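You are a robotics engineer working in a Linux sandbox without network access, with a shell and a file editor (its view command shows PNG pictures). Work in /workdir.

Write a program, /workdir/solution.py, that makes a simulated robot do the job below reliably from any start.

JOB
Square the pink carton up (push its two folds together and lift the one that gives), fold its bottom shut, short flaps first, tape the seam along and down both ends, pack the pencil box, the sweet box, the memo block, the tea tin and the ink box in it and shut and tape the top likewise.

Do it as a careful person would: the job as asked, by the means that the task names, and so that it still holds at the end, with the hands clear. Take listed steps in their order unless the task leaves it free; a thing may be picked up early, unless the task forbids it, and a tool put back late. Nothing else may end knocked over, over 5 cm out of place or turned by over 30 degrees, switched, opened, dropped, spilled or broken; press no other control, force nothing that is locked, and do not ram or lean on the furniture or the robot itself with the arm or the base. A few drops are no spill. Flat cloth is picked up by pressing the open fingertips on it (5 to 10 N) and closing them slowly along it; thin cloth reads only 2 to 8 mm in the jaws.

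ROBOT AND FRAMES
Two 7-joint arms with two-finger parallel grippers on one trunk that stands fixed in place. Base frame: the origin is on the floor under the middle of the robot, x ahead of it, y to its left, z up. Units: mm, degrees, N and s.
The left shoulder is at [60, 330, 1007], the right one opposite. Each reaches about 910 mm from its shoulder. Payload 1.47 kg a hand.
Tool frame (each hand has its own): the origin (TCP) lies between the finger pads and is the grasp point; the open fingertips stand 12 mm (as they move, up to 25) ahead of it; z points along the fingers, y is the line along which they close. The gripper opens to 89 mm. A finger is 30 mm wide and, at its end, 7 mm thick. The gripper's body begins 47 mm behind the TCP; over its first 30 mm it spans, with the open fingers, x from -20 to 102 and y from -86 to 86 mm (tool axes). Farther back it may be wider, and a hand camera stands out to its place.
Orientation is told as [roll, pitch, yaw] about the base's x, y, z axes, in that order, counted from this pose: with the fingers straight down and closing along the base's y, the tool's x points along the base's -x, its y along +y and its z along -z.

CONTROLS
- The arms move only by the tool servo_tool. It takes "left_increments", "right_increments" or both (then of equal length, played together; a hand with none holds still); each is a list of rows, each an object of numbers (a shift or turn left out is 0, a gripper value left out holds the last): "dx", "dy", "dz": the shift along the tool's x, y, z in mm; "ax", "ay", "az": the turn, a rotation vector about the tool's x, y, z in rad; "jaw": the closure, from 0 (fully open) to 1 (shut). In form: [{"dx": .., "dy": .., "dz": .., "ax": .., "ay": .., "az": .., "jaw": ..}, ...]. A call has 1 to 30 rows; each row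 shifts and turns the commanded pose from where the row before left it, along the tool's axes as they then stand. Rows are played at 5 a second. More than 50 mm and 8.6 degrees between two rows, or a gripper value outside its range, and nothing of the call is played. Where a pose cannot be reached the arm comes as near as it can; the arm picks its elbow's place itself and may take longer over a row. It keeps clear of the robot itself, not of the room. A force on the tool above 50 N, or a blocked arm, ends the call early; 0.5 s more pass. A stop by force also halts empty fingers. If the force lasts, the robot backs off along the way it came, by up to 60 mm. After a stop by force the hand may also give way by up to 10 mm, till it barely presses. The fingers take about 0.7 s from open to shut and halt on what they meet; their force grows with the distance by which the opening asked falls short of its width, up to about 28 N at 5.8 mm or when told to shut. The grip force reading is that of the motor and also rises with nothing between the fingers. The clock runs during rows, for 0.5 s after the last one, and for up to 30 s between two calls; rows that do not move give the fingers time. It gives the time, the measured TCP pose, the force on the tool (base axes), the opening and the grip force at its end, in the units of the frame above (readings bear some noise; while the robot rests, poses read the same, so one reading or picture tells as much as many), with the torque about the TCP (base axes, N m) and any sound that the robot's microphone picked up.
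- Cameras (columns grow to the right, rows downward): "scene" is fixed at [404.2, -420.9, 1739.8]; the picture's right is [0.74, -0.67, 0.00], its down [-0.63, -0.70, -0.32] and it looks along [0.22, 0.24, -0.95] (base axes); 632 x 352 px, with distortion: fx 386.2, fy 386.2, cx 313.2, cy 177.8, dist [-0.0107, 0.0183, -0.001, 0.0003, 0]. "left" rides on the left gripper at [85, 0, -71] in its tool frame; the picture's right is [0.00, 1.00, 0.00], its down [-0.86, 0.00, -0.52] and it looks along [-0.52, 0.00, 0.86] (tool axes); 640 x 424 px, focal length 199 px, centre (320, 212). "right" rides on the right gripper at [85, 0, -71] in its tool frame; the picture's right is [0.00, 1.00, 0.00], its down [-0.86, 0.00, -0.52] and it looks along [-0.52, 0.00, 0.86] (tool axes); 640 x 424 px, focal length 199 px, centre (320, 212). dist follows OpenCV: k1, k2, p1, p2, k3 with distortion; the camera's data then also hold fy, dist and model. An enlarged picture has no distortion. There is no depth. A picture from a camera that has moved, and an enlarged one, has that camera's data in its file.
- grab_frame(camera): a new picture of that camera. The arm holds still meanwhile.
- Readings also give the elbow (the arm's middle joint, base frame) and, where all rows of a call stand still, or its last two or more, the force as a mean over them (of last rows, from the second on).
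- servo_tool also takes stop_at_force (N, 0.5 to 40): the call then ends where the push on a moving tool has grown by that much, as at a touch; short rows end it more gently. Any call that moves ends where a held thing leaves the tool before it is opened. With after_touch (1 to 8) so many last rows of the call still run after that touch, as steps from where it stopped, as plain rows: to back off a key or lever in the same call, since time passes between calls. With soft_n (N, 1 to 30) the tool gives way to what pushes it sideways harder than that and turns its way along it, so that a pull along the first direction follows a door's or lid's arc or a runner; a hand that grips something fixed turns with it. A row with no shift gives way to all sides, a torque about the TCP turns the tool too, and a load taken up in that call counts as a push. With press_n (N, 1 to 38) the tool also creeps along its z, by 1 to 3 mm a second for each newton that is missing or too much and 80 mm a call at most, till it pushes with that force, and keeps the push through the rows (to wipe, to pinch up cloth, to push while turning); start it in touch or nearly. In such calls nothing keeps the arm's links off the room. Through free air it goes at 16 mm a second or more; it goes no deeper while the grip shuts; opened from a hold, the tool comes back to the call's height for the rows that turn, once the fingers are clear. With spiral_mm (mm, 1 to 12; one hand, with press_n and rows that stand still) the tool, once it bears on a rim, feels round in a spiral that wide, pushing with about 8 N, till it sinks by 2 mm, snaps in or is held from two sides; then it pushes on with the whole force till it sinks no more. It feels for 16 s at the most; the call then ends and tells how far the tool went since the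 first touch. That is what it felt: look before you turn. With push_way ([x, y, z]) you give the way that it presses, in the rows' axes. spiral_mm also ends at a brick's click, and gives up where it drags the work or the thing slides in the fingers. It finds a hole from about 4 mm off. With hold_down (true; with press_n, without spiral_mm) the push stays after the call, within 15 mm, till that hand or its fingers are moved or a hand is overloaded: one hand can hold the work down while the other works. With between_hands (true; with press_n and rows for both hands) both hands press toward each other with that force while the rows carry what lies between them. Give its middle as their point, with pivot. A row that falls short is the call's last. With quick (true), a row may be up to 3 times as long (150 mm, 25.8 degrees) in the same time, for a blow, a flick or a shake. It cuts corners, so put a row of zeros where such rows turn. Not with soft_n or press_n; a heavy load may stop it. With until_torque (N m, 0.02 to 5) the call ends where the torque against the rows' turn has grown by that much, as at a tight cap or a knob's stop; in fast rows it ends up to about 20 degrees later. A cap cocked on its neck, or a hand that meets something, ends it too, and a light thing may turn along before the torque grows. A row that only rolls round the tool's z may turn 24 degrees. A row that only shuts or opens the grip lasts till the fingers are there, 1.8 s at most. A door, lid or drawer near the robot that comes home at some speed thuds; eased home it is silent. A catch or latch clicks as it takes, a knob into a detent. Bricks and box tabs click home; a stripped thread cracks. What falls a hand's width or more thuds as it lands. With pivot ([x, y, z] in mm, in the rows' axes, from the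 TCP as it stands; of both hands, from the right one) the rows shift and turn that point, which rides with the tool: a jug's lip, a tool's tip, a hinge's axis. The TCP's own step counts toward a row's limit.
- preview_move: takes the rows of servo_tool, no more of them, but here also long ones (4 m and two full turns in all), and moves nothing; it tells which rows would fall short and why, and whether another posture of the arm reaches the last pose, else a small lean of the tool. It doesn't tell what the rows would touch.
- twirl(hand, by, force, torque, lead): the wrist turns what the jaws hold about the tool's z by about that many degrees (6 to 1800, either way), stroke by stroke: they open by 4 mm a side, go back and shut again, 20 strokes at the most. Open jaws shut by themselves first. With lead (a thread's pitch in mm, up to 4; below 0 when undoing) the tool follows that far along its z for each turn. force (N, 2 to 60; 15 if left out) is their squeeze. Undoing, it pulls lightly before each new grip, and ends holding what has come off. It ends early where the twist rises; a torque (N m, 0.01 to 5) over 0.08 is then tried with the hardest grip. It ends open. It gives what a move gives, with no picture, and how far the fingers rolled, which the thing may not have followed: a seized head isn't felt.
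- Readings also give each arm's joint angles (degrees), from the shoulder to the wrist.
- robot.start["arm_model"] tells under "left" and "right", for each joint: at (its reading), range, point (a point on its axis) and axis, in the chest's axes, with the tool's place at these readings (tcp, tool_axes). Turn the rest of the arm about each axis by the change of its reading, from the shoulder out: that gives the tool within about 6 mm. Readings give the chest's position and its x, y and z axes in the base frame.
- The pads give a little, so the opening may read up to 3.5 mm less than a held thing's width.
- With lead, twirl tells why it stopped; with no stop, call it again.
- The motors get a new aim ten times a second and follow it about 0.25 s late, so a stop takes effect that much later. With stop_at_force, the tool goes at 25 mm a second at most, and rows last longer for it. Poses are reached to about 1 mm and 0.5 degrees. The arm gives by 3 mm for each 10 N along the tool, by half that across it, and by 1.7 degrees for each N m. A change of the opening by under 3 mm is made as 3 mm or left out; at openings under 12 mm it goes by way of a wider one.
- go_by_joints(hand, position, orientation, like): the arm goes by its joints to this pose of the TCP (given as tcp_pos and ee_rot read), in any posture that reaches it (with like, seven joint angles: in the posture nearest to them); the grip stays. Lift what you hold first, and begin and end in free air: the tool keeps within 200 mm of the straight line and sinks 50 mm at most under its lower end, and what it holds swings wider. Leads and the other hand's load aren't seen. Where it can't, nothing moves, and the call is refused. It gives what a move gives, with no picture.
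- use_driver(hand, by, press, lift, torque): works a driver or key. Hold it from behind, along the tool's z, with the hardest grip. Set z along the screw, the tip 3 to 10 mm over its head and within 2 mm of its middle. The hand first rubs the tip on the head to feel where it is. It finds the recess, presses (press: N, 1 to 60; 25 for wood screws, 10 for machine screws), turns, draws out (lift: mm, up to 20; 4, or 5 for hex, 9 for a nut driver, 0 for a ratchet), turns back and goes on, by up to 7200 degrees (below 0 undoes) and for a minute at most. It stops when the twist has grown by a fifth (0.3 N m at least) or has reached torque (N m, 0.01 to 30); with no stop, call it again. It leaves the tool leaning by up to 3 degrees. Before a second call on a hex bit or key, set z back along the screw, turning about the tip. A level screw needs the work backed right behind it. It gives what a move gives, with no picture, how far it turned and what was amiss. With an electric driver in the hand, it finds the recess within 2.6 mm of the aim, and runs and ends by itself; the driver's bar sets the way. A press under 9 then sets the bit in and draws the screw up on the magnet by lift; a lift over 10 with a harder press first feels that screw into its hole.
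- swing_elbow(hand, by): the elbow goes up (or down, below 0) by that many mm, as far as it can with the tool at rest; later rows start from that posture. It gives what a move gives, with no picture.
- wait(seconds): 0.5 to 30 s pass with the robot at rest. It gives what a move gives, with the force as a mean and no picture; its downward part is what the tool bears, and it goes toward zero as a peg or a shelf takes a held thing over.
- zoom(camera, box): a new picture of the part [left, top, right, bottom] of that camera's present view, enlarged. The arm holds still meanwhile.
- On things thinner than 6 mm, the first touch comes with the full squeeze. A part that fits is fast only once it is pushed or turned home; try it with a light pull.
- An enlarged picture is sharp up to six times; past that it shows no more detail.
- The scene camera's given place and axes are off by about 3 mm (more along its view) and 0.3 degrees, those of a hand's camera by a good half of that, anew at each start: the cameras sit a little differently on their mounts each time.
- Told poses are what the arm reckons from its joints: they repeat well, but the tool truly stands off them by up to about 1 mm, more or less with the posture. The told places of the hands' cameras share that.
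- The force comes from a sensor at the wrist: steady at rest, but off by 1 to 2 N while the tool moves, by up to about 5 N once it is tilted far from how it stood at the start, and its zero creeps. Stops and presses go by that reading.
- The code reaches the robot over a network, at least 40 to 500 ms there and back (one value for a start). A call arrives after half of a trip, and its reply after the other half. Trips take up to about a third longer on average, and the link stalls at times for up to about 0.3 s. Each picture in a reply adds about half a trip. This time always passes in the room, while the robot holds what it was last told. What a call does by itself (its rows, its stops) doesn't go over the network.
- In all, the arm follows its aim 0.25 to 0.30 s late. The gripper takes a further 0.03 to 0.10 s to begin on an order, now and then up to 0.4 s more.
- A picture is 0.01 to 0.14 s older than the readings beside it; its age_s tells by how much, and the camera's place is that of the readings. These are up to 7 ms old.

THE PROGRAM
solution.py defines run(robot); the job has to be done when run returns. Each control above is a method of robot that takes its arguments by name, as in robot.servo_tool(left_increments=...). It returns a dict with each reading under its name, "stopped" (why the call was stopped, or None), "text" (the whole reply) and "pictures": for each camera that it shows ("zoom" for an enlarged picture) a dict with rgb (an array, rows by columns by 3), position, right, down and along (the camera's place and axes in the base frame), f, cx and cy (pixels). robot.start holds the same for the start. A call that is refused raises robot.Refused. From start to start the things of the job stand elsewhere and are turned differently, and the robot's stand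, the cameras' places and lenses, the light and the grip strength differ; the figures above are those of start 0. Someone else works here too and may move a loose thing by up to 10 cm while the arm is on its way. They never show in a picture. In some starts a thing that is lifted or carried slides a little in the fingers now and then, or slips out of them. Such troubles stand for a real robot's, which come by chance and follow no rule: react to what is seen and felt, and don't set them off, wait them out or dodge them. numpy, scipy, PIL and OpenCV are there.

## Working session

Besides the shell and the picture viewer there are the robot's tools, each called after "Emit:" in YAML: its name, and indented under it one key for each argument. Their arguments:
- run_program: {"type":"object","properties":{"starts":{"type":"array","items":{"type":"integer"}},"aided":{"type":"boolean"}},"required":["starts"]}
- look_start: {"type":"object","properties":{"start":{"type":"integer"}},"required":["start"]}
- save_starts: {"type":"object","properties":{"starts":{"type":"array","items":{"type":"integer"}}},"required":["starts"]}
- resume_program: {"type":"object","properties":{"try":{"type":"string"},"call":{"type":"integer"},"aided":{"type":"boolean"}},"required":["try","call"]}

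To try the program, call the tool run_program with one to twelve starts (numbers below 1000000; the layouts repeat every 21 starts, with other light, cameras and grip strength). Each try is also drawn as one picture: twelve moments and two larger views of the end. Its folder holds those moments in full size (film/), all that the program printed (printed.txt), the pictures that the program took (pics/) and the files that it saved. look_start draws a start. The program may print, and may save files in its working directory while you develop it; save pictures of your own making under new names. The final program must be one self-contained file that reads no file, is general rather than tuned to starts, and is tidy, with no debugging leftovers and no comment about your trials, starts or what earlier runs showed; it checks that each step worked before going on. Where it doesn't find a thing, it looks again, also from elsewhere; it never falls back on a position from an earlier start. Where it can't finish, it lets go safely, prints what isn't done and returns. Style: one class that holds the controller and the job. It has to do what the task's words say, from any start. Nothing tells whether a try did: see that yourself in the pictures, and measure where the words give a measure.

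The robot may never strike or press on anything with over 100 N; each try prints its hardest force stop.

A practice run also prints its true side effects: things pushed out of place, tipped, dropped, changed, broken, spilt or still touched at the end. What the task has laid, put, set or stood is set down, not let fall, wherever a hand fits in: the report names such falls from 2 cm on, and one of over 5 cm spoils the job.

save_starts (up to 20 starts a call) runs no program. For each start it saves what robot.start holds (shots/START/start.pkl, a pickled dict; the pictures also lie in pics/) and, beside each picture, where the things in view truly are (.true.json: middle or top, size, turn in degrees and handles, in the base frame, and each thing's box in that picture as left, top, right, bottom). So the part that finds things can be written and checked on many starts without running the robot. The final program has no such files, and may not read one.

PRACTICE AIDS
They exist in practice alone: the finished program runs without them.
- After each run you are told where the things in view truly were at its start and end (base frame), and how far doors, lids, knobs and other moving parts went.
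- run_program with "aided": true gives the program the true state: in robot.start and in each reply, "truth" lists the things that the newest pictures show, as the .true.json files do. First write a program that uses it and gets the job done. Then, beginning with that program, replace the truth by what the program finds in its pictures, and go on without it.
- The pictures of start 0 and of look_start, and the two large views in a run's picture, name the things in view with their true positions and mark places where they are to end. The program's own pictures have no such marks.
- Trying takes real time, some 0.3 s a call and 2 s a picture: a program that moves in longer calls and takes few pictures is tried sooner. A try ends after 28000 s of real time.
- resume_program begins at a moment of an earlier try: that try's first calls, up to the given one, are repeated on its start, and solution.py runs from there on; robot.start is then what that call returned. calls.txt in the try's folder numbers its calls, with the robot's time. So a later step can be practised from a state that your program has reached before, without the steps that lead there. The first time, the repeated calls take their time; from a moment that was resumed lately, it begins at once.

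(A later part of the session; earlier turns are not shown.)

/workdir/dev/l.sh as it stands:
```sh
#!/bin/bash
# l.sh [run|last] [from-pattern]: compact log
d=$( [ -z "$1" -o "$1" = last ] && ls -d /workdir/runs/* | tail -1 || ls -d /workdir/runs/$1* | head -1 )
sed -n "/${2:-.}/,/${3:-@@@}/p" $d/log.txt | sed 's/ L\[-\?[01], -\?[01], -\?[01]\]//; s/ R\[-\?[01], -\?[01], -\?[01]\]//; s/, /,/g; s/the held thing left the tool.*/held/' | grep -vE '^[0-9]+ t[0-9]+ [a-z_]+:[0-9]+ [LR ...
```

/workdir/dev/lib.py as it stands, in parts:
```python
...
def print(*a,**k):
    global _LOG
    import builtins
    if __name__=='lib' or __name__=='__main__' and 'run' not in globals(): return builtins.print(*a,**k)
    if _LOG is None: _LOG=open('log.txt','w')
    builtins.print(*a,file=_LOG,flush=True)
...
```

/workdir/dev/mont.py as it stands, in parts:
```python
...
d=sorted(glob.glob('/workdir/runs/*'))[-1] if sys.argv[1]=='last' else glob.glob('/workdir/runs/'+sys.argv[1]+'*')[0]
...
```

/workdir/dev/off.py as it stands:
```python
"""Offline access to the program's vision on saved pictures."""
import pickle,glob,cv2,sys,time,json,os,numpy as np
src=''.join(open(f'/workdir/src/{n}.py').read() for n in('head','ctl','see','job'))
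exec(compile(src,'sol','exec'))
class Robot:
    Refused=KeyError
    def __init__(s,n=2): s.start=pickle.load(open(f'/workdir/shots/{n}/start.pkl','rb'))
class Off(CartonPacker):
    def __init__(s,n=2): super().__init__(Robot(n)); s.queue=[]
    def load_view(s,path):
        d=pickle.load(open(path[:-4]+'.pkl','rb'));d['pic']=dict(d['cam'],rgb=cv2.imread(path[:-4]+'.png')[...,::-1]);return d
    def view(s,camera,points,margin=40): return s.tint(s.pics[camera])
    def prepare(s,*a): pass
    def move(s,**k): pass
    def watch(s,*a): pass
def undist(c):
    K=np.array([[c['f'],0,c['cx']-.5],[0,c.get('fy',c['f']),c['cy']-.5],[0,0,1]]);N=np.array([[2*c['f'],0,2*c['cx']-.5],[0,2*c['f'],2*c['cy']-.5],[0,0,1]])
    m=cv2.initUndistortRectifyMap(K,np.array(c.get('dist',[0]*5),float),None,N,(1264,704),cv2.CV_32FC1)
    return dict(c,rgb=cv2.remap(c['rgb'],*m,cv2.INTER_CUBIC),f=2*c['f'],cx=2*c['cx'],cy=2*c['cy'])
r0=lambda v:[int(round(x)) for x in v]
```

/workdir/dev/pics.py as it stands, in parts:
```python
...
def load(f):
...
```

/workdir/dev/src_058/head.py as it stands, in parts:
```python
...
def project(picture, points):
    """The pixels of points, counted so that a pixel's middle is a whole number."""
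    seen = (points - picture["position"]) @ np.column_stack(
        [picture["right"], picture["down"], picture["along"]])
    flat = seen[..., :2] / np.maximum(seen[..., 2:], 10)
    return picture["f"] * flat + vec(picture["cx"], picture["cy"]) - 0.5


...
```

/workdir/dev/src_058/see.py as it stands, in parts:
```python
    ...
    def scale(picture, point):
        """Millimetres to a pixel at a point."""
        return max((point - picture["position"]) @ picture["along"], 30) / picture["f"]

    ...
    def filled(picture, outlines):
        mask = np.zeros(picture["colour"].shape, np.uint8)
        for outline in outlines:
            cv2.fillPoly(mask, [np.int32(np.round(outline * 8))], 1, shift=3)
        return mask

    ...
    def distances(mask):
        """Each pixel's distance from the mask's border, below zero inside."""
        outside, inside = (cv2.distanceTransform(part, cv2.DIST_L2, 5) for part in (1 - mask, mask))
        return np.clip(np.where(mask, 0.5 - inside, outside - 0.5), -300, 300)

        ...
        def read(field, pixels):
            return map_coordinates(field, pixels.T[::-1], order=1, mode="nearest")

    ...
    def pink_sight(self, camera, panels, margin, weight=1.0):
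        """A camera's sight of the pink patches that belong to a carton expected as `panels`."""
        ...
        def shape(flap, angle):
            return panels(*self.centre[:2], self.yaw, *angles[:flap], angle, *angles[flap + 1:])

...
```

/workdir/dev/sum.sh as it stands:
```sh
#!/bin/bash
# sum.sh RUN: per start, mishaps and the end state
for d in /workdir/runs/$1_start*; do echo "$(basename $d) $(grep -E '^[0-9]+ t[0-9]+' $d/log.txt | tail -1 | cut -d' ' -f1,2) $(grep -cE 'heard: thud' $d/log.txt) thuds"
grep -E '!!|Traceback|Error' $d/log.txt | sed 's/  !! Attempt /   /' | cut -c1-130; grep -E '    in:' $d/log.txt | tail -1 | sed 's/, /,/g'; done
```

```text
truly, at the start (base frame, mm): pink carton middle [631.0, -117.0, 742.0], turned -85.0 degrees; pencil box middle [862.0, -8.0, 751.0], turned 156.0 degrees; pink carton inside top [587.0, -120.0, 818.0], turned -85.0 degrees; sweet box middle [764.0, 194.0, 753.0], turned 32.0 degrees; memo block middle [673.0, 91.0, 755.0], turned -102.0 degrees; tea tin middle [565.0, 73.0, 759.0], turned 63.0 degrees; ink box middle [530.0, 203.0, 760.0], turned -95.0 degrees; pink carton front bottom flap middle [543.0, -124.0, 742.0], turned to 0.0 degrees (shut 90.0, open 0.0); pink carton left bottom flap middle [544.0, -94.0, 748.0], turned to 0.0 degrees (shut 90.0, open 0.0); pink carton back bottom flap middle [556.0, -274.0, 751.0], turned to 0.0 degrees (shut 90.0, open 0.0); pink carton left wall middle [629.0, -87.0, 748.0], turned to 2.0 degrees (shut 90.0, open 0.0); pink carton back wall middle [644.0, -266.0, 751.0], turned to 178.0 degrees (shut 90.0, open 0.0); pink carton left top flap middle [713.0, -79.0, 748.0], turned to 0.0 degrees (shut 90.0, open 0.0); pink carton front top flap middle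 [720.0, -109.0, 742.0], turned to 0.0 degrees (shut 90.0, open 0.0); pink carton back top flap middle [733.0, -258.0, 751.0], turned to 0.0 degrees (shut 90.0, open 0.0); blue tape gun middle [677.0, -471.0, 769.0], turned 23.0 degrees
truly, at the end (base frame, mm): pink carton middle [610.0, -120.0, 792.0], turned 163.0 degrees; pink carton back top flap middle [646.0, -11.0, 843.0], turned to 90.3 degrees (shut 90.0, open 0.0); pink carton front top flap middle [621.0, -84.0, 843.0], turned to 90.2 degrees (shut 90.0, open 0.0); pink carton right top flap middle [567.0, -28.0, 839.0], turned to 90.0 degrees (shut 90.0, open 0.0); pink carton back wall middle [657.0, 26.0, 792.0], turned to 88.8 degrees (shut 90.0, open 0.0); pink carton left top flap middle [699.0, -66.0, 839.0], turned to 90.0 degrees (shut 90.0, open 0.0); pink carton right wall middle [531.0, -16.0, 792.0], turned to 91.2 degrees (shut 90.0, open 0.0); blue tape gun middle [682.0, -470.0, 769.0], turned 22.0 degrees; pink carton left wall middle [736.0, -78.0, 792.0], turned to 91.2 degrees (shut 90.0, open 0.0)
truly, parts that move: pink carton front bottom flap turns from 90 (shut) to 0 (open) degrees: 0 at the start, 0 to 90.5 on the way, 90 at the end; pink carton left bottom flap turns from 90 (shut) to 0 (open) degrees: 0 at the start, 0 to 153.6 on the way, 89.7 at the end; pink carton back bottom flap turns from 90 (shut) to 0 (open) degrees: 0 at the start, 0 to 90.4 on the way, 90 at the end; pink carton left wall turns from 90 (shut) to 0 (open) degrees: 2 at the start, 2 to 135 on the way, 91.2 at the end; pink carton back wall turns from 90 (shut) to 0 (open) degrees: 178 at the start, 45 to 178 on the way, 88.8 at the end; pink carton left top flap turns from 90 (shut) to 0 (open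) degrees: 0 at the start, 0 to 143.4 on the way, 90 at the end; pink carton front top flap turns from 90 (shut) to 0 (open) degrees: 0 at the start, -75.4 to 90.3 on the way, 90.2 at the end; pink carton back top flap turns from 90 (shut) to 0 (open) degrees: 0 at the start, -76.3 to 90.3 on the way, 90.3 at the end

start 55: the program ran to its end; ended at 1540 s after 743 calls; force stops 0; side effects: none; picture: runs/059_start55/film.png
truly, at the start (base frame, mm): pink carton middle [614.0, -99.0, 742.0], turned -92.0 degrees; pencil box middle [816.0, 11.0, 751.0], turned 86.0 degrees; pink carton inside top [570.0, -98.0, 818.0], turned -92.0 degrees; sweet box middle [600.0, 65.0, 753.0], turned 147.0 degrees; memo block middle [704.0, 58.0, 755.0], turned -66.0 degrees; tea tin middle [613.0, 305.0, 759.0], turned -143.0 degrees; ink box middle [559.0, 164.0, 760.0], turned -171.0 degrees; pink carton front bottom flap middle [526.0, -96.0, 742.0], turned to 0.0 degrees (shut 90.0, open 0.0); pink carton left bottom flap middle [531.0, -67.0, 748.0], turned to 0.0 degrees (shut 90.0, open 0.0); pink carton back bottom flap middle [521.0, -246.0, 751.0], turned to 0.0 degrees (shut 90.0, open 0.0); pink carton left wall middle [615.0, -69.0, 748.0], turned to 2.0 degrees (shut 90.0, open 0.0); pink carton back wall middle [610.0, -249.0, 751.0], turned to 178.0 degrees (shut 90.0, open 0.0); pink carton left top flap middle [700.0, -72.0, 748.0], turned to 0.0 degrees (shut 90.0, open 0.0); pink carton front top flap middle [703.0, -102.0, 742.0], turned to 0.0 degrees (shut 90.0, open 0.0); pink carton back top flap middle [698.0, -252.0, 751.0], turned to 0.0 degrees (shut 90.0, open 0.0)
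truly, at the end (base frame, mm): pink carton middle [609.0, -124.0, 792.0], turned 163.0 degrees; pink carton back top flap middle [646.0, -14.0, 843.0], turned to 90.3 degrees (shut 90.0, open 0.0); pink carton front top flap middle [620.0, -87.0, 843.0], turned to 90.2 degrees (shut 90.0, open 0.0); pink carton right top flap middle [567.0, -32.0, 839.0], turned to 90.0 degrees (shut 90.0, open 0.0); pink carton back wall middle [657.0, 22.0, 792.0], turned to 88.6 degrees (shut 90.0, open 0.0); pink carton left top flap middle [699.0, -70.0, 839.0], turned to 90.0 degrees (shut 90.0, open 0.0); pink carton right wall middle [531.0, -19.0, 792.0], turned to 91.4 degrees (shut 90.0, open 0.0); blue tape gun middle [689.0, -462.0, 769.0], turned 4.0 degrees; pink carton left wall middle [735.0, -81.0, 792.0], turned to 91.4 degrees (shut 90.0, open 0.0)
truly, parts that move: pink carton front bottom flap turns from 90 (shut) to 0 (open) degrees: 0 at the start, 0 to 90.4 on the way, 90 at the end; pink carton left bottom flap turns from 90 (shut) to 0 (open) degrees: 0 at the start, 0 to 155.6 on the way, 89.7 at the end; pink carton back bottom flap turns from 90 (shut) to 0 (open) degrees: 0 at the start, 0 to 90.4 on the way, 90 at the end; pink carton left wall turns from 90 (shut) to 0 (open) degrees: 2 at the start, 2 to 135 on the way, 91.4 at the end; pink carton back wall turns from 90 (shut) to 0 (open) degrees: 178 at the start, 45 to 178 on the way, 88.6 at the end; pink carton left top flap turns from 90 (shut) to 0 (open) degrees: 0 at the start, 0 to 143.5 on the way, 90 at the end; pink carton front top flap turns from 90 (shut) to 0 (open) degrees: 0 at the start, -76.8 to 90.3 on the way, 90.2 at the end; pink carton back top flap turns from 90 (shut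) to 0 (open) degrees: 0 at the start, -73.9 to 90.3 on the way, 90.3 at the end
Attempt 1 to move the goods aside failed: a held thing slipped out
Attempt 1 to pack the sweet box failed: the carton is not where it was seen
Attempt 2 to pack the sweet box failed: a held thing slipped out
Attempt 3 to pack the sweet box failed: the carton is not where it was seen
Attempt 1 to pack the tea tin failed: a held thing slipped out

start 56: the program ran to its end; ended at 1394 s after 582 calls; force stops 0; side effects: none; picture: runs/059_start56/film.png
truly, at the start (base frame, mm): pink carton middle [637.0, -93.0, 742.0], turned -87.0 degrees; pencil box middle [839.0, 114.0, 751.0], turned 39.0 degrees; pink carton inside top [592.0, -96.0, 818.0], turned -87.0 degrees; sweet box middle [580.0, 213.0, 753.0], turned -30.0 degrees; memo block middle [729.0, 139.0, 755.0], turned 4.0 degrees; tea tin middle [520.0, 51.0, 759.0], turned 3.0 degrees; ink box middle [841.0, -39.0, 760.0], turned 172.0 degrees; pink carton front bottom flap middle [548.0, -98.0, 742.0], turned to 0.0 degrees (shut 90.0, open 0.0); pink carton left bottom flap middle [550.0, -68.0, 748.0], turned to 0.0 degrees (shut 90.0, open 0.0); pink carton back bottom flap middle [557.0, -248.0, 751.0], turned to 0.0 degrees (shut 90.0, open 0.0); pink carton left wall middle [635.0, -63.0, 748.0], turned to 2.0 degrees (shut 90.0, open 0.0); pink carton back wall middle [646.0, -243.0, 751.0], turned to 178.0 degrees (shut 90.0, open 0.0); pink carton left top flap middle [720.0, -58.0, 748.0], turned to 0.0 degrees (shut 90.0, open 0.0); pink carton front top flap middle [726.0, -88.0, 742.0], turned to 0.0 degrees (shut 90.0, open 0.0); pink carton back top flap middle [734.0, -238.0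, 751.0], turned to 0.0 degrees (shut 90.0, open 0.0)
truly, at the end (base frame, mm): pink carton middle [607.0, -124.0, 792.0], turned 163.0 degrees; pink carton back top flap middle [644.0, -14.0, 843.0], turned to 90.3 degrees (shut 90.0, open 0.0); pink carton front top flap middle [618.0, -87.0, 843.0], turned to 90.2 degrees (shut 90.0, open 0.0); pink carton right top flap middle [565.0, -32.0, 839.0], turned to 90.0 degrees (shut 90.0, open 0.0); pink carton back wall middle [655.0, 23.0, 792.0], turned to 88.5 degrees (shut 90.0, open 0.0); pink carton left top flap middle [697.0, -69.0, 839.0], turned to 90.0 degrees (shut 90.0, open 0.0); pink carton right wall middle [528.0, -20.0, 792.0], turned to 91.5 degrees (shut 90.0, open 0.0); pink carton left wall middle [733.0, -81.0, 792.0], turned to 91.5 degrees (shut 90.0, open 0.0); blue tape gun middle [697.0, -512.0, 769.0], turned 4.0 degrees
truly, parts that move: pink carton front bottom flap turns from 90 (shut) to 0 (open) degrees: 0 at the start, 0 to 90.4 on the way, 90 at the end; pink carton left bottom flap turns from 90 (shut) to 0 (open) degrees: 0 at the start, 0 to 147.8 on the way, 89.7 at the end; pink carton back bottom flap turns from 90 (shut) to 0 (open) degrees: 0 at the start, 0 to 90.4 on the way, 90 at the end; pink carton left wall turns from 90 (shut) to 0 (open) degrees: 2 at the start, 2 to 135 on the way, 91.5 at the end; pink carton back wall turns from 90 (shut) to 0 (open) degrees: 178 at the start, 45 to 178 on the way, 88.5 at the end; pink carton left top flap turns from 90 (shut) to 0 (open) degrees: 0 at the start, 0 to 143.5 on the way, 90 at the end; pink carton front top flap turns from 90 (shut) to 0 (open) degrees: 0 at the start, -74.4 to 90.3 on the way, 90.2 at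 the end; pink carton back top flap turns from 90 (shut) to 0 (open) degrees: 0 at the start, -76.1 to 90.3 on the way, 90.3 at the end

start 58: the program ran to its end; ended at 1489 s after 575 calls; force stops 0; side effects: none; picture: runs/059_start58/film.png
truly, at the start (base frame, mm): pink carton middle [655.0, -215.0, 742.0], turned -98.0 degrees; pencil box middle [525.0, 28.0, 751.0], turned -69.0 degrees; pink carton inside top [611.0, -209.0, 818.0], turned -98.0 degrees; sweet box middle [615.0, 192.0, 753.0], turned -103.0 degrees; memo block middle [864.0, 60.0, 755.0], turned -154.0 degrees; tea tin middle [844.0, 156.0, 759.0], turned -157.0 degrees; ink box middle [762.0, 31.0, 760.0], turned -179.0 degrees; pink carton front bottom flap middle [567.0, -203.0, 742.0], turned to 0.0 degrees (shut 90.0, open 0.0); pink carton left bottom flap middle [575.0, -174.0, 748.0], turned to 0.0 degrees (shut 90.0, open 0.0); pink carton back bottom flap middle [547.0, -352.0, 751.0], turned to 0.0 degrees (shut 90.0, open 0.0); pink carton left wall middle [659.0, -185.0, 748.0], turned to 2.0 degrees (shut 90.0, open 0.0); pink carton back wall middle [635.0, -364.0, 751.0], turned to 178.0 degrees (shut 90.0, open 0.0); pink carton left top flap middle [744.0, -197.0, 748.0], turned to 0.0 degrees (shut 90.0, open 0.0); pink carton front top flap middle [743.0, -227.0, 742.0], turned to 0.0 degrees (shut 90.0, open 0.0)
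truly, at the end (base frame, mm): pink carton middle [609.0, -125.0, 792.0], turned 164.0 degrees; pink carton back top flap middle [643.0, -15.0, 843.0], turned to 90.3 degrees (shut 90.0, open 0.0); pink carton front top flap middle [619.0, -88.0, 843.0], turned to 90.2 degrees (shut 90.0, open 0.0); pink carton right top flap middle [565.0, -33.0, 839.0], turned to 90.0 degrees (shut 90.0, open 0.0); pink carton back wall middle [654.0, 22.0, 792.0], turned to 89.0 degrees (shut 90.0, open 0.0); pink carton left top flap middle [697.0, -70.0, 839.0], turned to 90.0 degrees (shut 90.0, open 0.0); pink carton right wall middle [529.0, -22.0, 792.0], turned to 91.0 degrees (shut 90.0, open 0.0); pink carton left wall middle [734.0, -81.0, 792.0], turned to 91.0 degrees (shut 90.0, open 0.0)
truly, parts that move: pink carton front bottom flap turns from 90 (shut) to 0 (open) degrees: 0 at the start, 0 to 90.6 on the way, 90 at the end; pink carton left bottom flap turns from 90 (shut) to 0 (open) degrees: 0 at the start, 0 to 146.8 on the way, 89.7 at the end; pink carton back bottom flap turns from 90 (shut) to 0 (open) degrees: 0 at the start, 0 to 90.5 on the way, 90 at the end; pink carton left wall turns from 90 (shut) to 0 (open) degrees: 2 at the start, 2 to 135 on the way, 91 at the end; pink carton back wall turns from 90 (shut) to 0 (open) degrees: 178 at the start, 45 to 178 on the way, 89 at the end; pink carton left top flap turns from 90 (shut) to 0 (open) degrees: 0 at the start, 0 to 143.4 on the way, 90 at the end; pink carton front top flap turns from 90 (shut) to 0 (open) degrees: 0 at the start, -75.6 to 90.3 on the way, 90.2 at the end; pink carton back top flap turns from 90 (shut) to 0 (open) degrees: 0 at the start, -75.9 to 90.3 on the way, 90.3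 at the end

start 59: the program ran to its end; ended at 1509 s after 612 calls; force stops 0; side effects: none; picture: runs/059_start59/film.png
truly, at the start (base frame, mm): pencil box middle [747.0, 117.0, 751.0], turned -172.0 degrees; pink carton inside top [610.0, -160.0, 818.0], turned -93.0 degrees; sweet box middle [617.0, 95.0, 753.0], turned 87.0 degrees; memo block middle [735.0, 35.0, 755.0], turned 48.0 degrees; tea tin middle [539.0, -7.0, 759.0], turned 4.0 degrees; ink box middle [650.0, 185.0, 760.0], turned 94.0 degrees; pink carton back bottom flap middle [558.0, -307.0, 751.0], turned to 0.0 degrees (shut 90.0, open 0.0); pink carton front bottom flap middle [566.0, -157.0, 742.0], turned to 0.0 degrees (shut 90.0, open 0.0); pink carton left bottom flap middle [571.0, -128.0, 748.0], turned to 0.0 degrees (shut 90.0, open 0.0); pink carton back wall middle [647.0, -311.0, 751.0], turned to 178.0 degrees (shut 90.0, open 0.0); pink carton left wall middle [656.0, -132.0, 748.0], turned to 2.0 degrees (shut 90.0, open 0.0)
truly, at the end (base frame, mm): pink carton middle [606.0, -125.0, 792.0], turned 163.0 degrees; pink carton back top flap middle [645.0, -16.0, 843.0], turned to 90.3 degrees (shut 90.0, open 0.0); pink carton front top flap middle [618.0, -89.0, 843.0], turned to 90.2 degrees (shut 90.0, open 0.0); pink carton right top flap middle [565.0, -33.0, 839.0], turned to 90.0 degrees (shut 90.0, open 0.0); pink carton back wall middle [656.0, 20.0, 792.0], turned to 88.4 degrees (shut 90.0, open 0.0); pink carton left top flap middle [697.0, -72.0, 839.0], turned to 90.0 degrees (shut 90.0, open 0.0); pink carton right wall middle [529.0, -20.0, 792.0], turned to 91.6 degrees (shut 90.0, open 0.0); pink carton left wall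 middle [733.0, -84.0, 792.0], turned to 91.6 degrees (shut 90.0, open 0.0)
truly, parts that move: pink carton back bottom flap turns from 90 (shut) to 0 (open) degrees: 0 at the start, 0 to 90.4 on the way, 90 at the end; pink carton front bottom flap turns from 90 (shut) to 0 (open) degrees: 0 at the start, 0 to 90.4 on the way, 90 at the end; pink carton left bottom flap turns from 90 (shut) to 0 (open) degrees: 0 at the start, 0 to 161.4 on the way, 89.7 at the end; pink carton back wall turns from 90 (shut) to 0 (open) degrees: 178 at the start, 45 to 178 on the way, 88.4 at the end; pink carton left wall turns from 90 (shut) to 0 (open) degrees: 2 at the start, 2 to 135 on the way, 91.6 at the end; pink carton back top flap turns from 90 (shut) to 0 (open) degrees: 0 at the start, -74.1 to 90.3 on the way, 90.3 at the end; pink carton left top flap turns from 90 (shut) to 0 (open) degrees: 0 at the start, 0 to 143.5 on the way, 90 at the end; pink carton front top flap turns from 90 (shut) to 0 (open) degrees: 0 at the start, -76.5 to 90.3 on the way, 90.2 at the end
Attempt 1 to move the goods aside failed: a held thing slipped out
Attempt 1 to stand it bottom up failed: it found no way there; nothing moved

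start 57: the program ran to its end; ended at 1404 s after 626 calls; force stops 0; side effects: none; picture: runs/059_start57/film.png
truly, at the start (base frame, mm): pink carton middle [564.0, -296.0, 742.0], turned -82.0 degrees; pencil box middle [815.0, -149.0, 751.0], turned 115.0 degrees; pink carton inside top [520.0, -302.0, 818.0], turned -82.0 degrees; sweet box middle [716.0, -104.0, 753.0], turned -70.0 degrees; memo block middle [861.0, 7.0, 755.0], turned 94.0 degrees; tea tin middle [581.0, -112.0, 759.0], turned 163.0 degrees; ink box middle [724.0, 21.0, 760.0], turned 44.0 degrees; pink carton back bottom flap middle [498.0, -457.0, 751.0], turned to 0.0 degrees (shut 90.0, open 0.0); pink carton front bottom flap middle [476.0, -309.0, 742.0], turned to 0.0 degrees (shut 90.0, open 0.0); pink carton left bottom flap middle [476.0, -278.0, 748.0], turned to 0.0 degrees (shut 90.0, open 0.0); pink carton left wall middle [560.0, -266.0, 748.0], turned to 2.0 degrees (shut 90.0, open 0.0); pink carton back wall middle [586.0, -444.0, 751.0], turned to 178.0 degrees (shut 90.0, open 0.0); pink carton left top flap middle [644.0, -254.0, 748.0], turned to 0.0 degrees (shut 90.0, open 0.0); pink carton front top flap middle [652.0, -283.0, 742.0], turned to 0.0 degrees (shut 90.0, open 0.0); pink carton back top flap middle [674.0, -432.0, 751.0], turned to 0.0 degrees (shut 90.0, open 0.0)
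truly, at the end (base frame, mm): pink carton middle [609.0, -124.0, 792.0], turned 164.0 degrees; pink carton back top flap middle [645.0, -14.0, 843.0], turned to 90.3 degrees (shut 90.0, open 0.0); pink carton front top flap middle [620.0, -87.0, 843.0], turned to 90.2 degrees (shut 90.0, open 0.0); pink carton right top flap middle [566.0, -33.0, 839.0], turned to 90.0 degrees (shut 90.0, open 0.0); pink carton back wall middle [656.0, 22.0, 792.0], turned to 88.6 degrees (shut 90.0, open 0.0); pink carton left top flap middle [699.0, -69.0, 839.0], turned to 90.0 degrees (shut 90.0, open 0.0); pink carton right wall middle [530.0, -21.0, 792.0], turned to 91.4 degrees (shut 90.0, open 0.0); pink carton left wall middle [735.0, -81.0, 792.0], turned to 91.4 degrees (shut 90.0, open 0.0)
truly, parts that move: pink carton back bottom flap turns from 90 (shut) to 0 (open) degrees: 0 at the start, 0 to 90.3 on the way, 90 at the end; pink carton front bottom flap turns from 90 (shut) to 0 (open) degrees: 0 at the start, 0 to 90.3 on the way, 90 at the end; pink carton left bottom flap turns from 90 (shut) to 0 (open) degrees: 0 at the start, 0 to 149.4 on the way, 89.7 at the end; pink carton left wall turns from 90 (shut) to 0 (open) degrees: 2 at the start, 2 to 135 on the way, 91.4 at the end; pink carton back wall turns from 90 (shut) to 0 (open) degrees: 178 at the start, 45 to 178 on the way, 88.6 at the end; pink carton left top flap turns from 90 (shut) to 0 (open) degrees: 0 at the start, 0 to 143.5 on the way, 90 at the end; pink carton front top flap turns from 90 (shut) to 0 (open) degrees: 0 at the start, -76.9 to 90.3 on the way, 90.2 at the end; pink carton back top flap turns from 90 (shut) to 0 (open) degrees: 0 at the start, -74.3 to 90.3 on the way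, 90.3 at the end
```

```bash
cd /workdir; dev/sum.sh 059 | grep -v "^   [0-9]"; grep -E "MISSED|sight_good|survey|look_down" runs/059_start68/log.txt | grep ">" | cut -c1-170 | head -24
```

```text
059_start42 593 t1364 0 thuds
    in: pen[-9,-44,18]-1 swe[-76,30,20]-90 mem[75,40,22]0 tea[-2,37,22]-40 ink[-3,-46,49]89
059_start43 560 t1184 0 thuds
    in: pen[-7,-42,18]9 swe[-82,26,20]-87 mem[67,41,22]3 tea[-6,37,22]78 ink[-2,-45,49]90
059_start49 569 t1335 0 thuds
    in: pen[-7,-47,18]2 swe[-74,32,20]89 mem[78,37,22]-90 tea[1,37,22]39 ink[-1,-45,49]-2
059_start51 375 t726 0 thuds
  !! Not done: tape the bottom; tip it on one end; stand it upright; bend the long top flaps out; pack the pencil box; push the pe
059_start54 579 t1223 0 thuds
    in: pen[-8,-45,18]5 swe[-77,29,20]-87 mem[72,37,22]2 tea[-3,36,22]83 ink[-1,-45,49]-0
059_start55 739 t1539 1 thuds
    in: pen[-4,-41,18]4 swe[-81,28,20]-87 mem[69,40,22]2 tea[-3,37,22]-14 ink[-4,-41,49]89
059_start56 578 t1392 0 thuds
    in: pen[-5,-46,18]5 swe[-77,31,20]-88 mem[73,39,22]2 tea[-2,36,22]-54 ink[-1,-42,49]90
059_start57 622 t1402 0 thuds
    in: pen[-7,-49,18]6 swe[-80,34,20]-88 mem[73,39,22]2 tea[-3,35,22]13 ink[-3,-46,49]-0
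059_start58 571 t1485 0 thuds
    in: pen[-8,-39,18]1 swe[-79,28,20]-88 mem[72,40,22]-88 tea[-5,38,22]54 ink[-1,-44,49]0
059_start59 608 t1506 0 thuds
    in: pen[-11,-48,18]2 swe[-74,34,20]-89 mem[78,42,22]-90 tea[2,41,22]-69 ink[1,-45,49]-1
059_start65 563 t1282 0 thuds
    in: pen[-7,-47,18]5 swe[-77,32,20]-89 mem[72,42,22]-89 tea[-2,38,22]17 ink[-1,-44,49]-90
059_start68 569 t1167 0 thuds
  !! Not done: pack the sweet box; push the sweet box aside; pack the memo block; push the memo block aside; pack the tea tin; pac
    in: pen[-6,-46,18]9
  > v007_survey_goods_s edge 448.0 pen[825, 72]157 e[2, 2]-1 swe[896, 174]49 e[2, 4]-0 mem[644, 24]0 e[-2, 2]-2 tea[588, 111]40 e[-1, 1]-0 ink[686, 219]54 e[-1, 2]-1
  > v008_sight_good_l tea[587, 110]110 e[-2, 0]-0 
  > v009_sight_good_l ink[686, 218]55 e[-1, 1]-0 
  > v010_sight_good_l mem[644, 24]0 e[-2, 2]-2 MISSED
  > v013_survey_goods_s edge 448.0 pen[825, 72]157 e[2, 2]-1 swe[896, 174]49 e[2, 4]-0 mem[644, 24]0 e[-2, 2]-2 tea[715, 318]0 e[-1, -2]-0 ink[560, 318]0 e[-2, -1]0
  > v014_sight_good_l mem[644, 24]0 e[-2, 2]-2 MISSED
  > v017_survey_goods_s edge 448.0 pen[825, 72]157 e[2, 2]-1 swe[896, 174]49 e[2, 4]-0 mem[644, 24]0 e[-2, 2]-2 tea[715, 318]0 e[-1, -2]-0 ink[560, 318]0 e[-2, -1]0
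  > v018_sight_good_l mem[655, 21]93 e[9, -1]1 
  > v021_survey_goods_s edge 448.0 pen[825, 72]157 e[2, 2]-1 swe[896, 174]49 e[2, 4]-0 mem[655, 21]93 e[9, -1]1 tea[715, 318]0 e[-1, -2]-0 ink[560, 318]0 e[-2, -1]0
  > v022_sight_good_l mem[655, 21]93 e[9, -1]1 MISSED
  > v024_survey_goods_s edge 448.0 pen[825, 72]157 e[2, 2]-1 swe[896, 174]49 e[2, 4]-0 mem[655, 21]93 e[9, -1]1 tea[715, 318]0 e[-1, -2]-0 ink[560, 318]0 e[-2, -1]0
  > v025_sight_good_l mem[647, 24]2 e[1, 2]0 
  > v026_sight_good_l pen[823, 70]158 e[0, 0]0 
  > v027_survey_goods_s edge 448.0 pen[728, 403]0 e[0, -1]0 swe[780, 175]49 e[1, 4]-0 mem[626, 403]0 e[-1, -1]0 tea[715, 318]0 e[-1, -2]-0 ink[560, 318]0 e[-2, -1]0
  > v028_sight_good_l swe[780, 175]49 e[1, 4]-0 MISSED
  > v030_survey_goods_s edge 448.0 pen[728, 403]0 e[0, -1]0 swe[780, 175]49 e[1, 4]-0 mem[626, 403]0 e[-1, -1]0 tea[715, 318]0 e[-1, -2]-0 ink[560, 318]0 e[-2, -1]0
  > v031_sight_good_l swe[777, 170]49 e[-2, -1]0 
  > v090_sight_good_l pen[726, 404]-0 e[-2, 0]-0 
  > v096_sight_good_l swe[548, 403]0 e[-4, 0]0 MISSED
  > v101_survey_goods_s edge 448.0 swe[548, 403]0 e[-4, 0]0 mem[626, 403]0 e[-1, -1]0 tea[715, 318]0 e[-1, -2]-0 ink[560, 318]0 e[-2, -1]0
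  > v102_sight_good_l swe[548, 403]0 e[-4, 0]0 MISSED
  > v107_survey_goods_s edge 448.0 swe[548, 403]0 e[-4, 0]0 mem[626, 403]0 e[-1, -1]0 tea[715, 318]0 e[-1, -2]-0 ink[560, 318]0 e[-2, -1]0
  > v108_sight_good_l swe[548, 403]0 e[-4, 0]0 MISSED
  > v113_survey_goods_s edge 448.0 swe[548, 403]0 e[-4, 0]0 mem[626, 403]0 e[-1, -1]0 tea[715, 318]0 e[-1, -2]-0 ink[560, 318]0 e[-2, -1]0
```

```bash
cd /workdir; W=170 dev/l.sh 059_start51 "STAGE 7" "Attempt 2" | head -50; ls runs/059_start51/ | grep -E "fail|find_gun" | head -30
```

```text
== STAGE 7 tape the bottom after call 172 centre [636,-48] yaw -18
179 t426 run_tape:1655 L L[-2,1,14] w63/89
180 t430 find_gun:938 R L[-2,1,14] w63/89
  > v044_find_gun_r ([642,-572],5,1) e[-1,2]0.1
182 t432 take_gun:1551 R L[-2,1,14] w63/89
  > v045_sight_gun_r ([642,-572],5,1) e[-1,2]-0.1
184 t434 take_gun:1559 R L[-2,1,14] w63/49
185 t437 take_gun:1560 R L[-2,1,14] w63/49
186 t439 take_gun:1560 R L[-2,1,14] R[2,-1,1] w63/22
  > v046_sight_grip_r [43.6  4.6 41.7] true handle [-1,0,-2] centre [-1,-1,-2]
188 t445 take_gun:1565 R L[-2,2,6] w62/0 STOP row 26 (right hand): held
  at tape:1706 run_tape:1658 take_gun:1565 move:352
  > 47fail front[616,-119,866] yaw-16 tilt90 in[636,-45,911] tube89 B[l100 r90 f86 b86] T[l-0 r-0 f2 b-0] 
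  !! Attempt 1 to tape the bottom failed: a held thing slipped out
193 t449 let_go:1097 L L[1,0,4] w75/0
  > v048_find_gun_r None None
  > v049_find_gun_s None None
  > v050_find_gun_r None None
  > v051_find_gun_s None None
  > v052_find_gun_r None None
  > v053_find_gun_s None None
  > v054_find_gun_r None None
  > v055_find_gun_s None None
  > v056_find_gun_r None None
  > v057_find_gun_s None None
  !! Attempt 2 to tape the bottom failed: the tape gun was not found
47fail.pkl
47fail_l.png
47fail_r.png
47fail_z.png
v044_find_gun_r.pkl
v044_find_gun_r.png
v048_find_gun_r.pkl
v048_find_gun_r.png
v049_find_gun_s.pkl
v049_find_gun_s.png
v050_find_gun_r.pkl
v050_find_gun_r.png
v051_find_gun_s.pkl
v051_find_gun_s.png
v052_find_gun_r.pkl
v052_find_gun_r.png
v053_find_gun_s.pkl
v053_find_gun_s.png
v054_find_gun_r.pkl
v054_find_gun_r.png
v055_find_gun_s.pkl
v055_find_gun_s.png
v056_find_gun_r.pkl
v056_find_gun_r.png
v057_find_gun_s.pkl
v057_find_gun_s.png
v058_find_gun_r.pkl
v058_find_gun_r.png
v059_find_gun_s.pkl
v059_find_gun_s.png
```

```bash
cd /workdir; cat dev/mont.py | head -20; python3 dev/mont.py 059_start51 2 47fail_r v050_find_gun_r v051_find_gun_s v048_find_gun_r; cp m.png m1.png; python3 dev/mont.py 059_start68 3 v010_sight_good_l v018_sight_good_l v025_sight_good_l v028_sight_good_l v031_sight_good_l v096_sight_good_l; python3 -c "
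import pickle;d=pickle.load(open('runs/059_start51/v050_find_gun_r.pkl','rb'));print(d['truth']['blue tape gun'])"
```

```text
import sys,cv2,numpy as np,glob,os
# mont.py rundir cols name...
d=sorted(glob.glob('/workdir/runs/*'))[-1] if sys.argv[1]=='last' else glob.glob('/workdir/runs/'+sys.argv[1]+'*')[0]
cols=int(sys.argv[2]);names=sys.argv[3:]
fs=[]
for n in names:
    fs+=sorted(glob.glob(f'{d}/{n}.png'))
ims=[]
for f in fs:
    im=cv2.imread(f);h,w=im.shape[:2];k=min(640/w,424/h);im=cv2.resize(im,(int(w*k),int(h*k)),interpolation=cv2.INTER_AREA)
    cv2.putText(im,os.path.basename(f)[:-4],(5,18),0,.6,(0,0,0),3);cv2.putText(im,os.path.basename(f)[:-4],(5,18),0,.6,(0,255,255),1);ims.append(im)
if not ims: cv2.imwrite("/workdir/m.png",np.zeros((8,8,3),np.uint8));sys.exit()
H=max(i.shape[0] for i in ims)
ims=[cv2.copyMakeBorder(i,0,H-i.shape[0],0,640-i.shape[1],0) for i in ims]
while len(ims)%cols: ims.append(np.zeros_like(ims[0]))
g=np.vstack([np.hstack(ims[i:i+cols]) for i in range(0,len(ims),cols)])
k=min(1,float(os.environ.get('W',1500))/g.shape[1]);g=cv2.resize(g,None,fx=k,fy=k,interpolation=cv2.INTER_AREA)
cv2.imwrite('/workdir/m.png',g);print(d,len(fs))
/workdir/runs/059_start51 4
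/workdir/runs/059_start68 6
{'name': 'blue tape gun', 'centre': [713.0, -299.0, 789.0], 'size': [307.0, 125.0, 58.0], 'yaw': -91.0, 'tilt': 90, 'foot_top_z': [676.0, 903.0], 'handles': [[715.0, -206.0, 772.0]]}
```

View /workdir/m1.png

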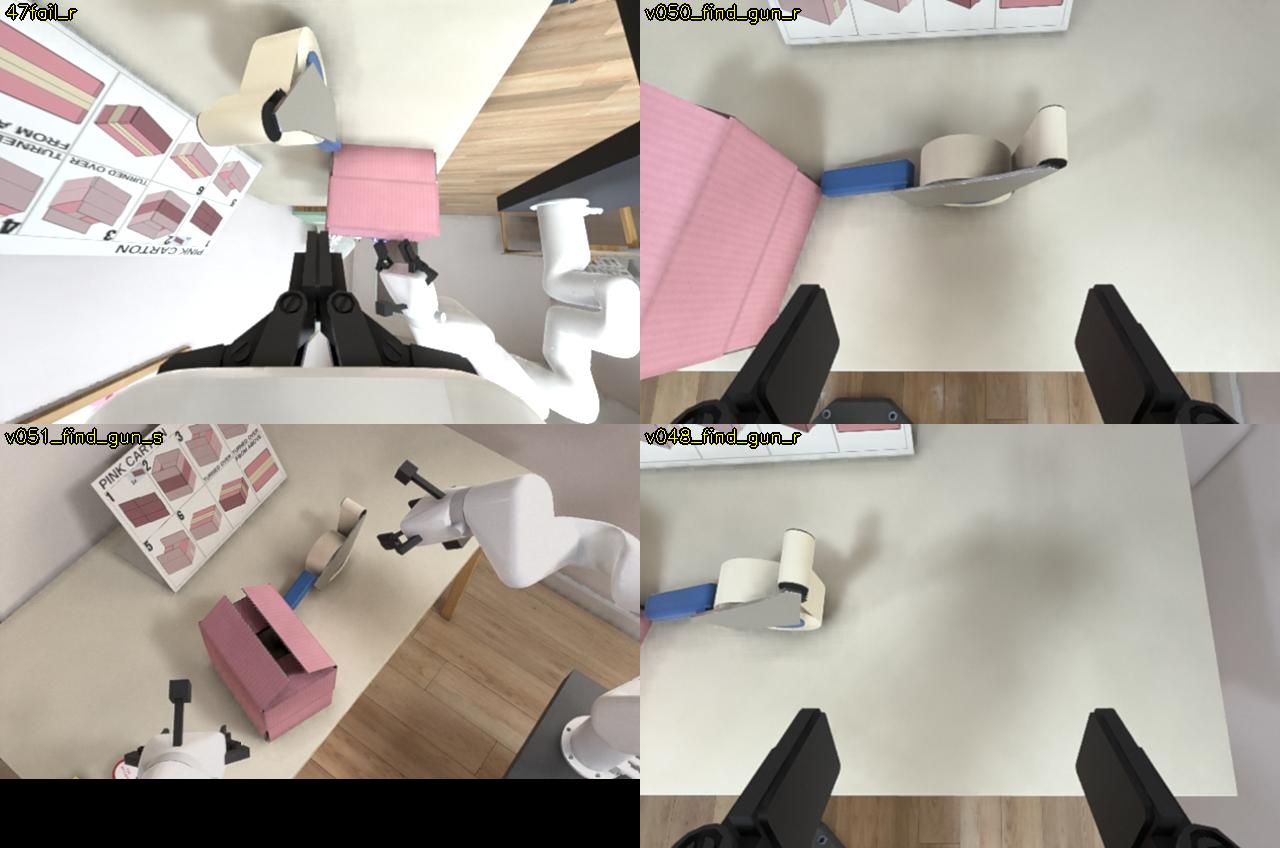

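View /workdir/m.png

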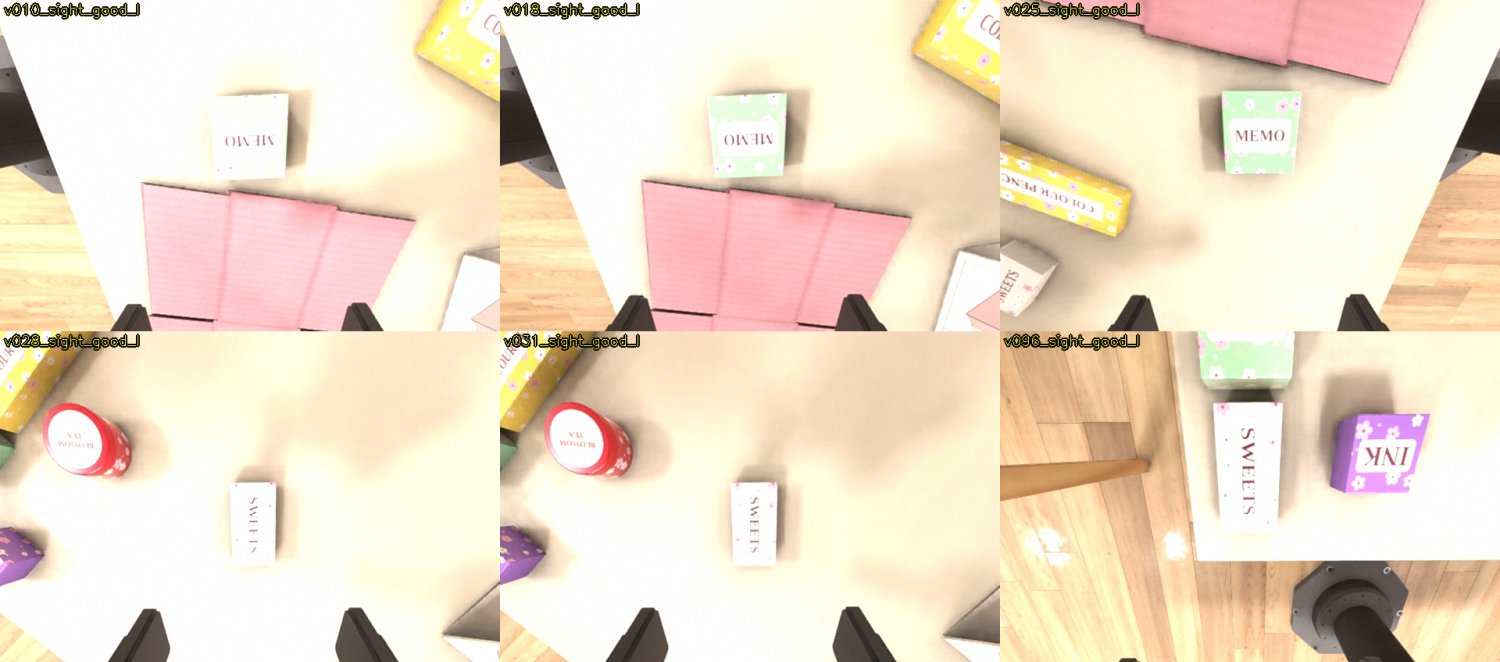

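```bash
cd /workdir; cat > dev/t_bleach.py <<'E'
exec(open('/workdir/dev/off.py').read())
import collections
for d in sorted(glob.glob('runs/059_start*')+glob.glob('runs/058_start*')):
    o=[]
    for f in sorted(glob.glob(d+'/v*_sight_good_l.png')):
        im=cv2.imread(f); a=pickle.load(open(f[:-4]+'.pkl','rb'))
        o.append((a['args']['name'][:3],(im.min(axis=2)>245).mean(),(im.max(axis=2)>250).mean()))
    print(d[5:], 'white max %.2f'%max(x[1] for x in o), 'anysat max %.2f'%max(x[2] for x in o), *( [f"{n}{w:.2f}/{s:.2f}" for n,w,s in o][:14] if max(x[1] for x in o)>.08 else []))
E
python3 dev/t_bleach.py; cat dev/s3.py | head -60; grep -E "MOVED" runs/059_start55/log.txt | cut -c1-100
```

```text
058_start24 white max 0.01 anysat max 0.17
058_start25 white max 0.00 anysat max 0.06
058_start27 white max 0.00 anysat max 0.02
058_start29 white max 0.00 anysat max 0.00
058_start31 white max 0.01 anysat max 0.03
058_start32 white max 0.00 anysat max 0.00
058_start36 white max 0.02 anysat max 0.14
058_start39 white max 0.01 anysat max 0.37
058_start40 white max 0.02 anysat max 0.17
059_start42 white max 0.06 anysat max 0.71
059_start43 white max 0.00 anysat max 0.00
059_start49 white max 0.01 anysat max 0.14
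059_start51 white max 0.04 anysat max 0.68
059_start54 white max 0.05 anysat max 0.12
059_start55 white max 0.05 anysat max 0.38
059_start56 white max 0.01 anysat max 0.03
059_start57 white max 0.01 anysat max 0.03
059_start58 white max 0.00 anysat max 0.00
059_start59 white max 0.03 anysat max 0.28
059_start65 white max 0.03 anysat max 0.05
059_start68 white max 0.50 anysat max 0.90 tea0.40/0.83 ink0.50/0.88 mem0.43/0.90 mem0.38/0.89 mem0.25/0.80 mem0.38/0.85 mem0.05/0.71 pen0.16/0.74 swe0.31/0.86 swe0.20/0.70 pen0.14/0.59 swe0.17/0.58 swe0.17/0.58 swe0.17/0.59

def drop(d):
    d.table_edge = 448; d.angle = 90; d.centre, d.yaw = vec(633, -49, TABLE), -17
    d.goods = {name: (d.parking_spot(name), 0.0) for name in GOODS}
    d.gun_home = vec(647, -492, TABLE), -19.0
    d.jaws("right", 60); d.wait(2)
    d.empty_hands()
    d.look_at_box(ON_FLAPS, 90, 53)

def flipped(d):
    d.table_edge = 500; d.angle = 90; d.centre, d.yaw = vec(633, -43, TABLE), -17
    d.mount["left"], d.mount["right"] = vec(0.91, 0.19, -2.88, 0.12, 0.14, 0.06), vec(-0.43, -0.81, 1.26, 0.03, 0.19, -0.11)
    d.goods = {name: (d.parking_spot(name), 0.0) for name in GOODS}
    d.gun_home = vec(598, -475, TABLE), 4.0
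    d.empty_hands()
    d.look_at_box(ON_FLAPS, 90, 53)

def flip2(d):
    flipped(d)
    d.roll_over(d.centre + ON_FLAPS * Z, vec(590, -10, TABLE + ON_FLAPS), (d.yaw + 90, 64), HALF_WIDE + 1.5, (-40, -40), ON_FLAPS + 24)
    d.centre, d.yaw = vec(590, -10, TABLE), -26
    m, y, s = d.find_gun()
    d.drag_gun(m, y, s, GUN_SPOT - 130 * heading(68), 68); m, y, s = d.find_gun()
    d.turn_gun_over(m, y)
    d.gun_home = vec(640, -600, TABLE), 4.0
    d.empty_hands()
    d.look_at_box(ON_FLAPS, 90, 53)

def pivot(d):
    flipped(d)
    for x, z in ((-30, 0), (-46, 0), (-46, 12)):
        m, y, s = d.find_gun(); way = heading(y)
        end = m + x * way + (GUN_HEIGHT + z) * Z; axes = tool_axes(-Z, way)
        d.prepare("right", [(end + 100 * Z, axes), (end, axes), (end + 300 * Z + 60 * way, axes)])
        d.move(right=[(end + 100 * Z, axes, 55), (end + 35 * Z, axes)]); d.move(right=(end, axes), step=5); d.jaws("right", 0)
        for h, f in ((60, 7), (150, 40), (230, 110), (300, 110)):
            d.move(right=(end + h * Z + f * way * 0.5, axes), step=12); d.wait(1)
            d.robot.grab_frame(camera="scene"); t = d.truth["blue tape gun"]
            log("   x", x, z, "h", h, np.round(d.state["right_torque"], 2), np.round(d.force("right"), 1), "tilt", t["tilt"], r0(t["handles"][0] - d.pose("right")[0]), d.opening("right"))
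        d.snap("hang", at=end + 200 * Z)
        d.move(right=[(end + 150 * Z + 20 * way, axes), (end + 2 * Z, axes)], step=10); d.jaws("right", 55); d.move(right=(end + 100 * Z, axes))
  > v080_still_there_s MOVED front[593, -100, 792] yaw178 tilt90 in[596, -24, 748] tube92 B[l90 r90 
  > v096_still_there_s MOVED front[593, -101, 792] yaw178 tilt90 in[596, -24, 748] tube92 B[l90 r90 
```

```bash
cd /workdir; cat > /tmp/v.py <<'E'
exec(open('/workdir/dev/off.py').read())
ims=[]
for n in ('v080_still_there_s','v096_still_there_s'):
    s=Off(2); d=s.load_view(f'/workdir/runs/059_start55/{n}.png'); s.pics={'scene':d['pic']}; s.shape=d['shape']; s.table_edge=d['edge']
    picture,mask,_=s.pink_sight('scene',s.shape,110); pixel=s.scale(picture,s.shape.mean(axis=(0,1)))
    e=s.filled(picture,project(picture,s.shape)); outside=s.distances(e)*pixel>15
    print((mask&outside).sum()*pixel**2)
    im=np.ascontiguousarray(picture['rgb'][...,::-1]).copy()
    cv2.drawContours(im,cv2.findContours(mask,0,1)[0],-1,(0,255,0),1); cv2.drawContours(im,cv2.findContours(e,0,1)[0],-1,(255,0,0),1)
    ims.append(cv2.resize(im,(640,int(640*im.shape[0]/im.shape[1]))))
h=min(i.shape[0] for i in ims); cv2.imwrite('/workdir/m.png',np.hstack([i[:h] for i in ims]))
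E
python3 /tmp/v.py; grep -nE "thud|slipped|STOP.*held" runs/059_start55/log.txt | cut -c1-160
```

```text
1529.8361450043042
1732.3012186510416
51:58 t109 stand_at:1162 L L[0, 0, 0] R[-1, 0, -1] w0/89 STOP row 14 (left hand): the held thing left the tool; the commanded pose i
54:  !! Attempt 1 to move the goods aside failed: a held thing slipped out
139:151 t323 square_up:1302 L L[0, 0, 0] R[0, 0, 0] w35/44 STOP row 3 (left hand): the held thing left the tool; the commanded pose is
226:238 t509 run_tape:1673 L L[0, 0, 0] R[0, 0, -2] w62/22 STOP row 4 (left hand): the held thing left the tool; the commanded pose is
416:409 t867 pack:1740 L L[0, -1, 0] R[0, 0, 0] w0/89 STOP row 20 (left hand): the held thing left the tool; the commanded pose i | heard: thud
419:  !! Attempt 2 to pack the sweet box failed: a held thing slipped out
542:543 t1136 pack:1740 L L[0, 0, 0] R[0, 0, 0] w0/89 STOP row 5 (left hand): the held thing left the tool; the commanded pose is
545:  !! Attempt 1 to pack the tea tin failed: a held thing slipped out
683:682 t1433 run_tape:1673 L L[0, 0, 0] R[0, 0, -2] w61/22 STOP row 4 (left hand): the held thing left the tool; the commanded pose is
```

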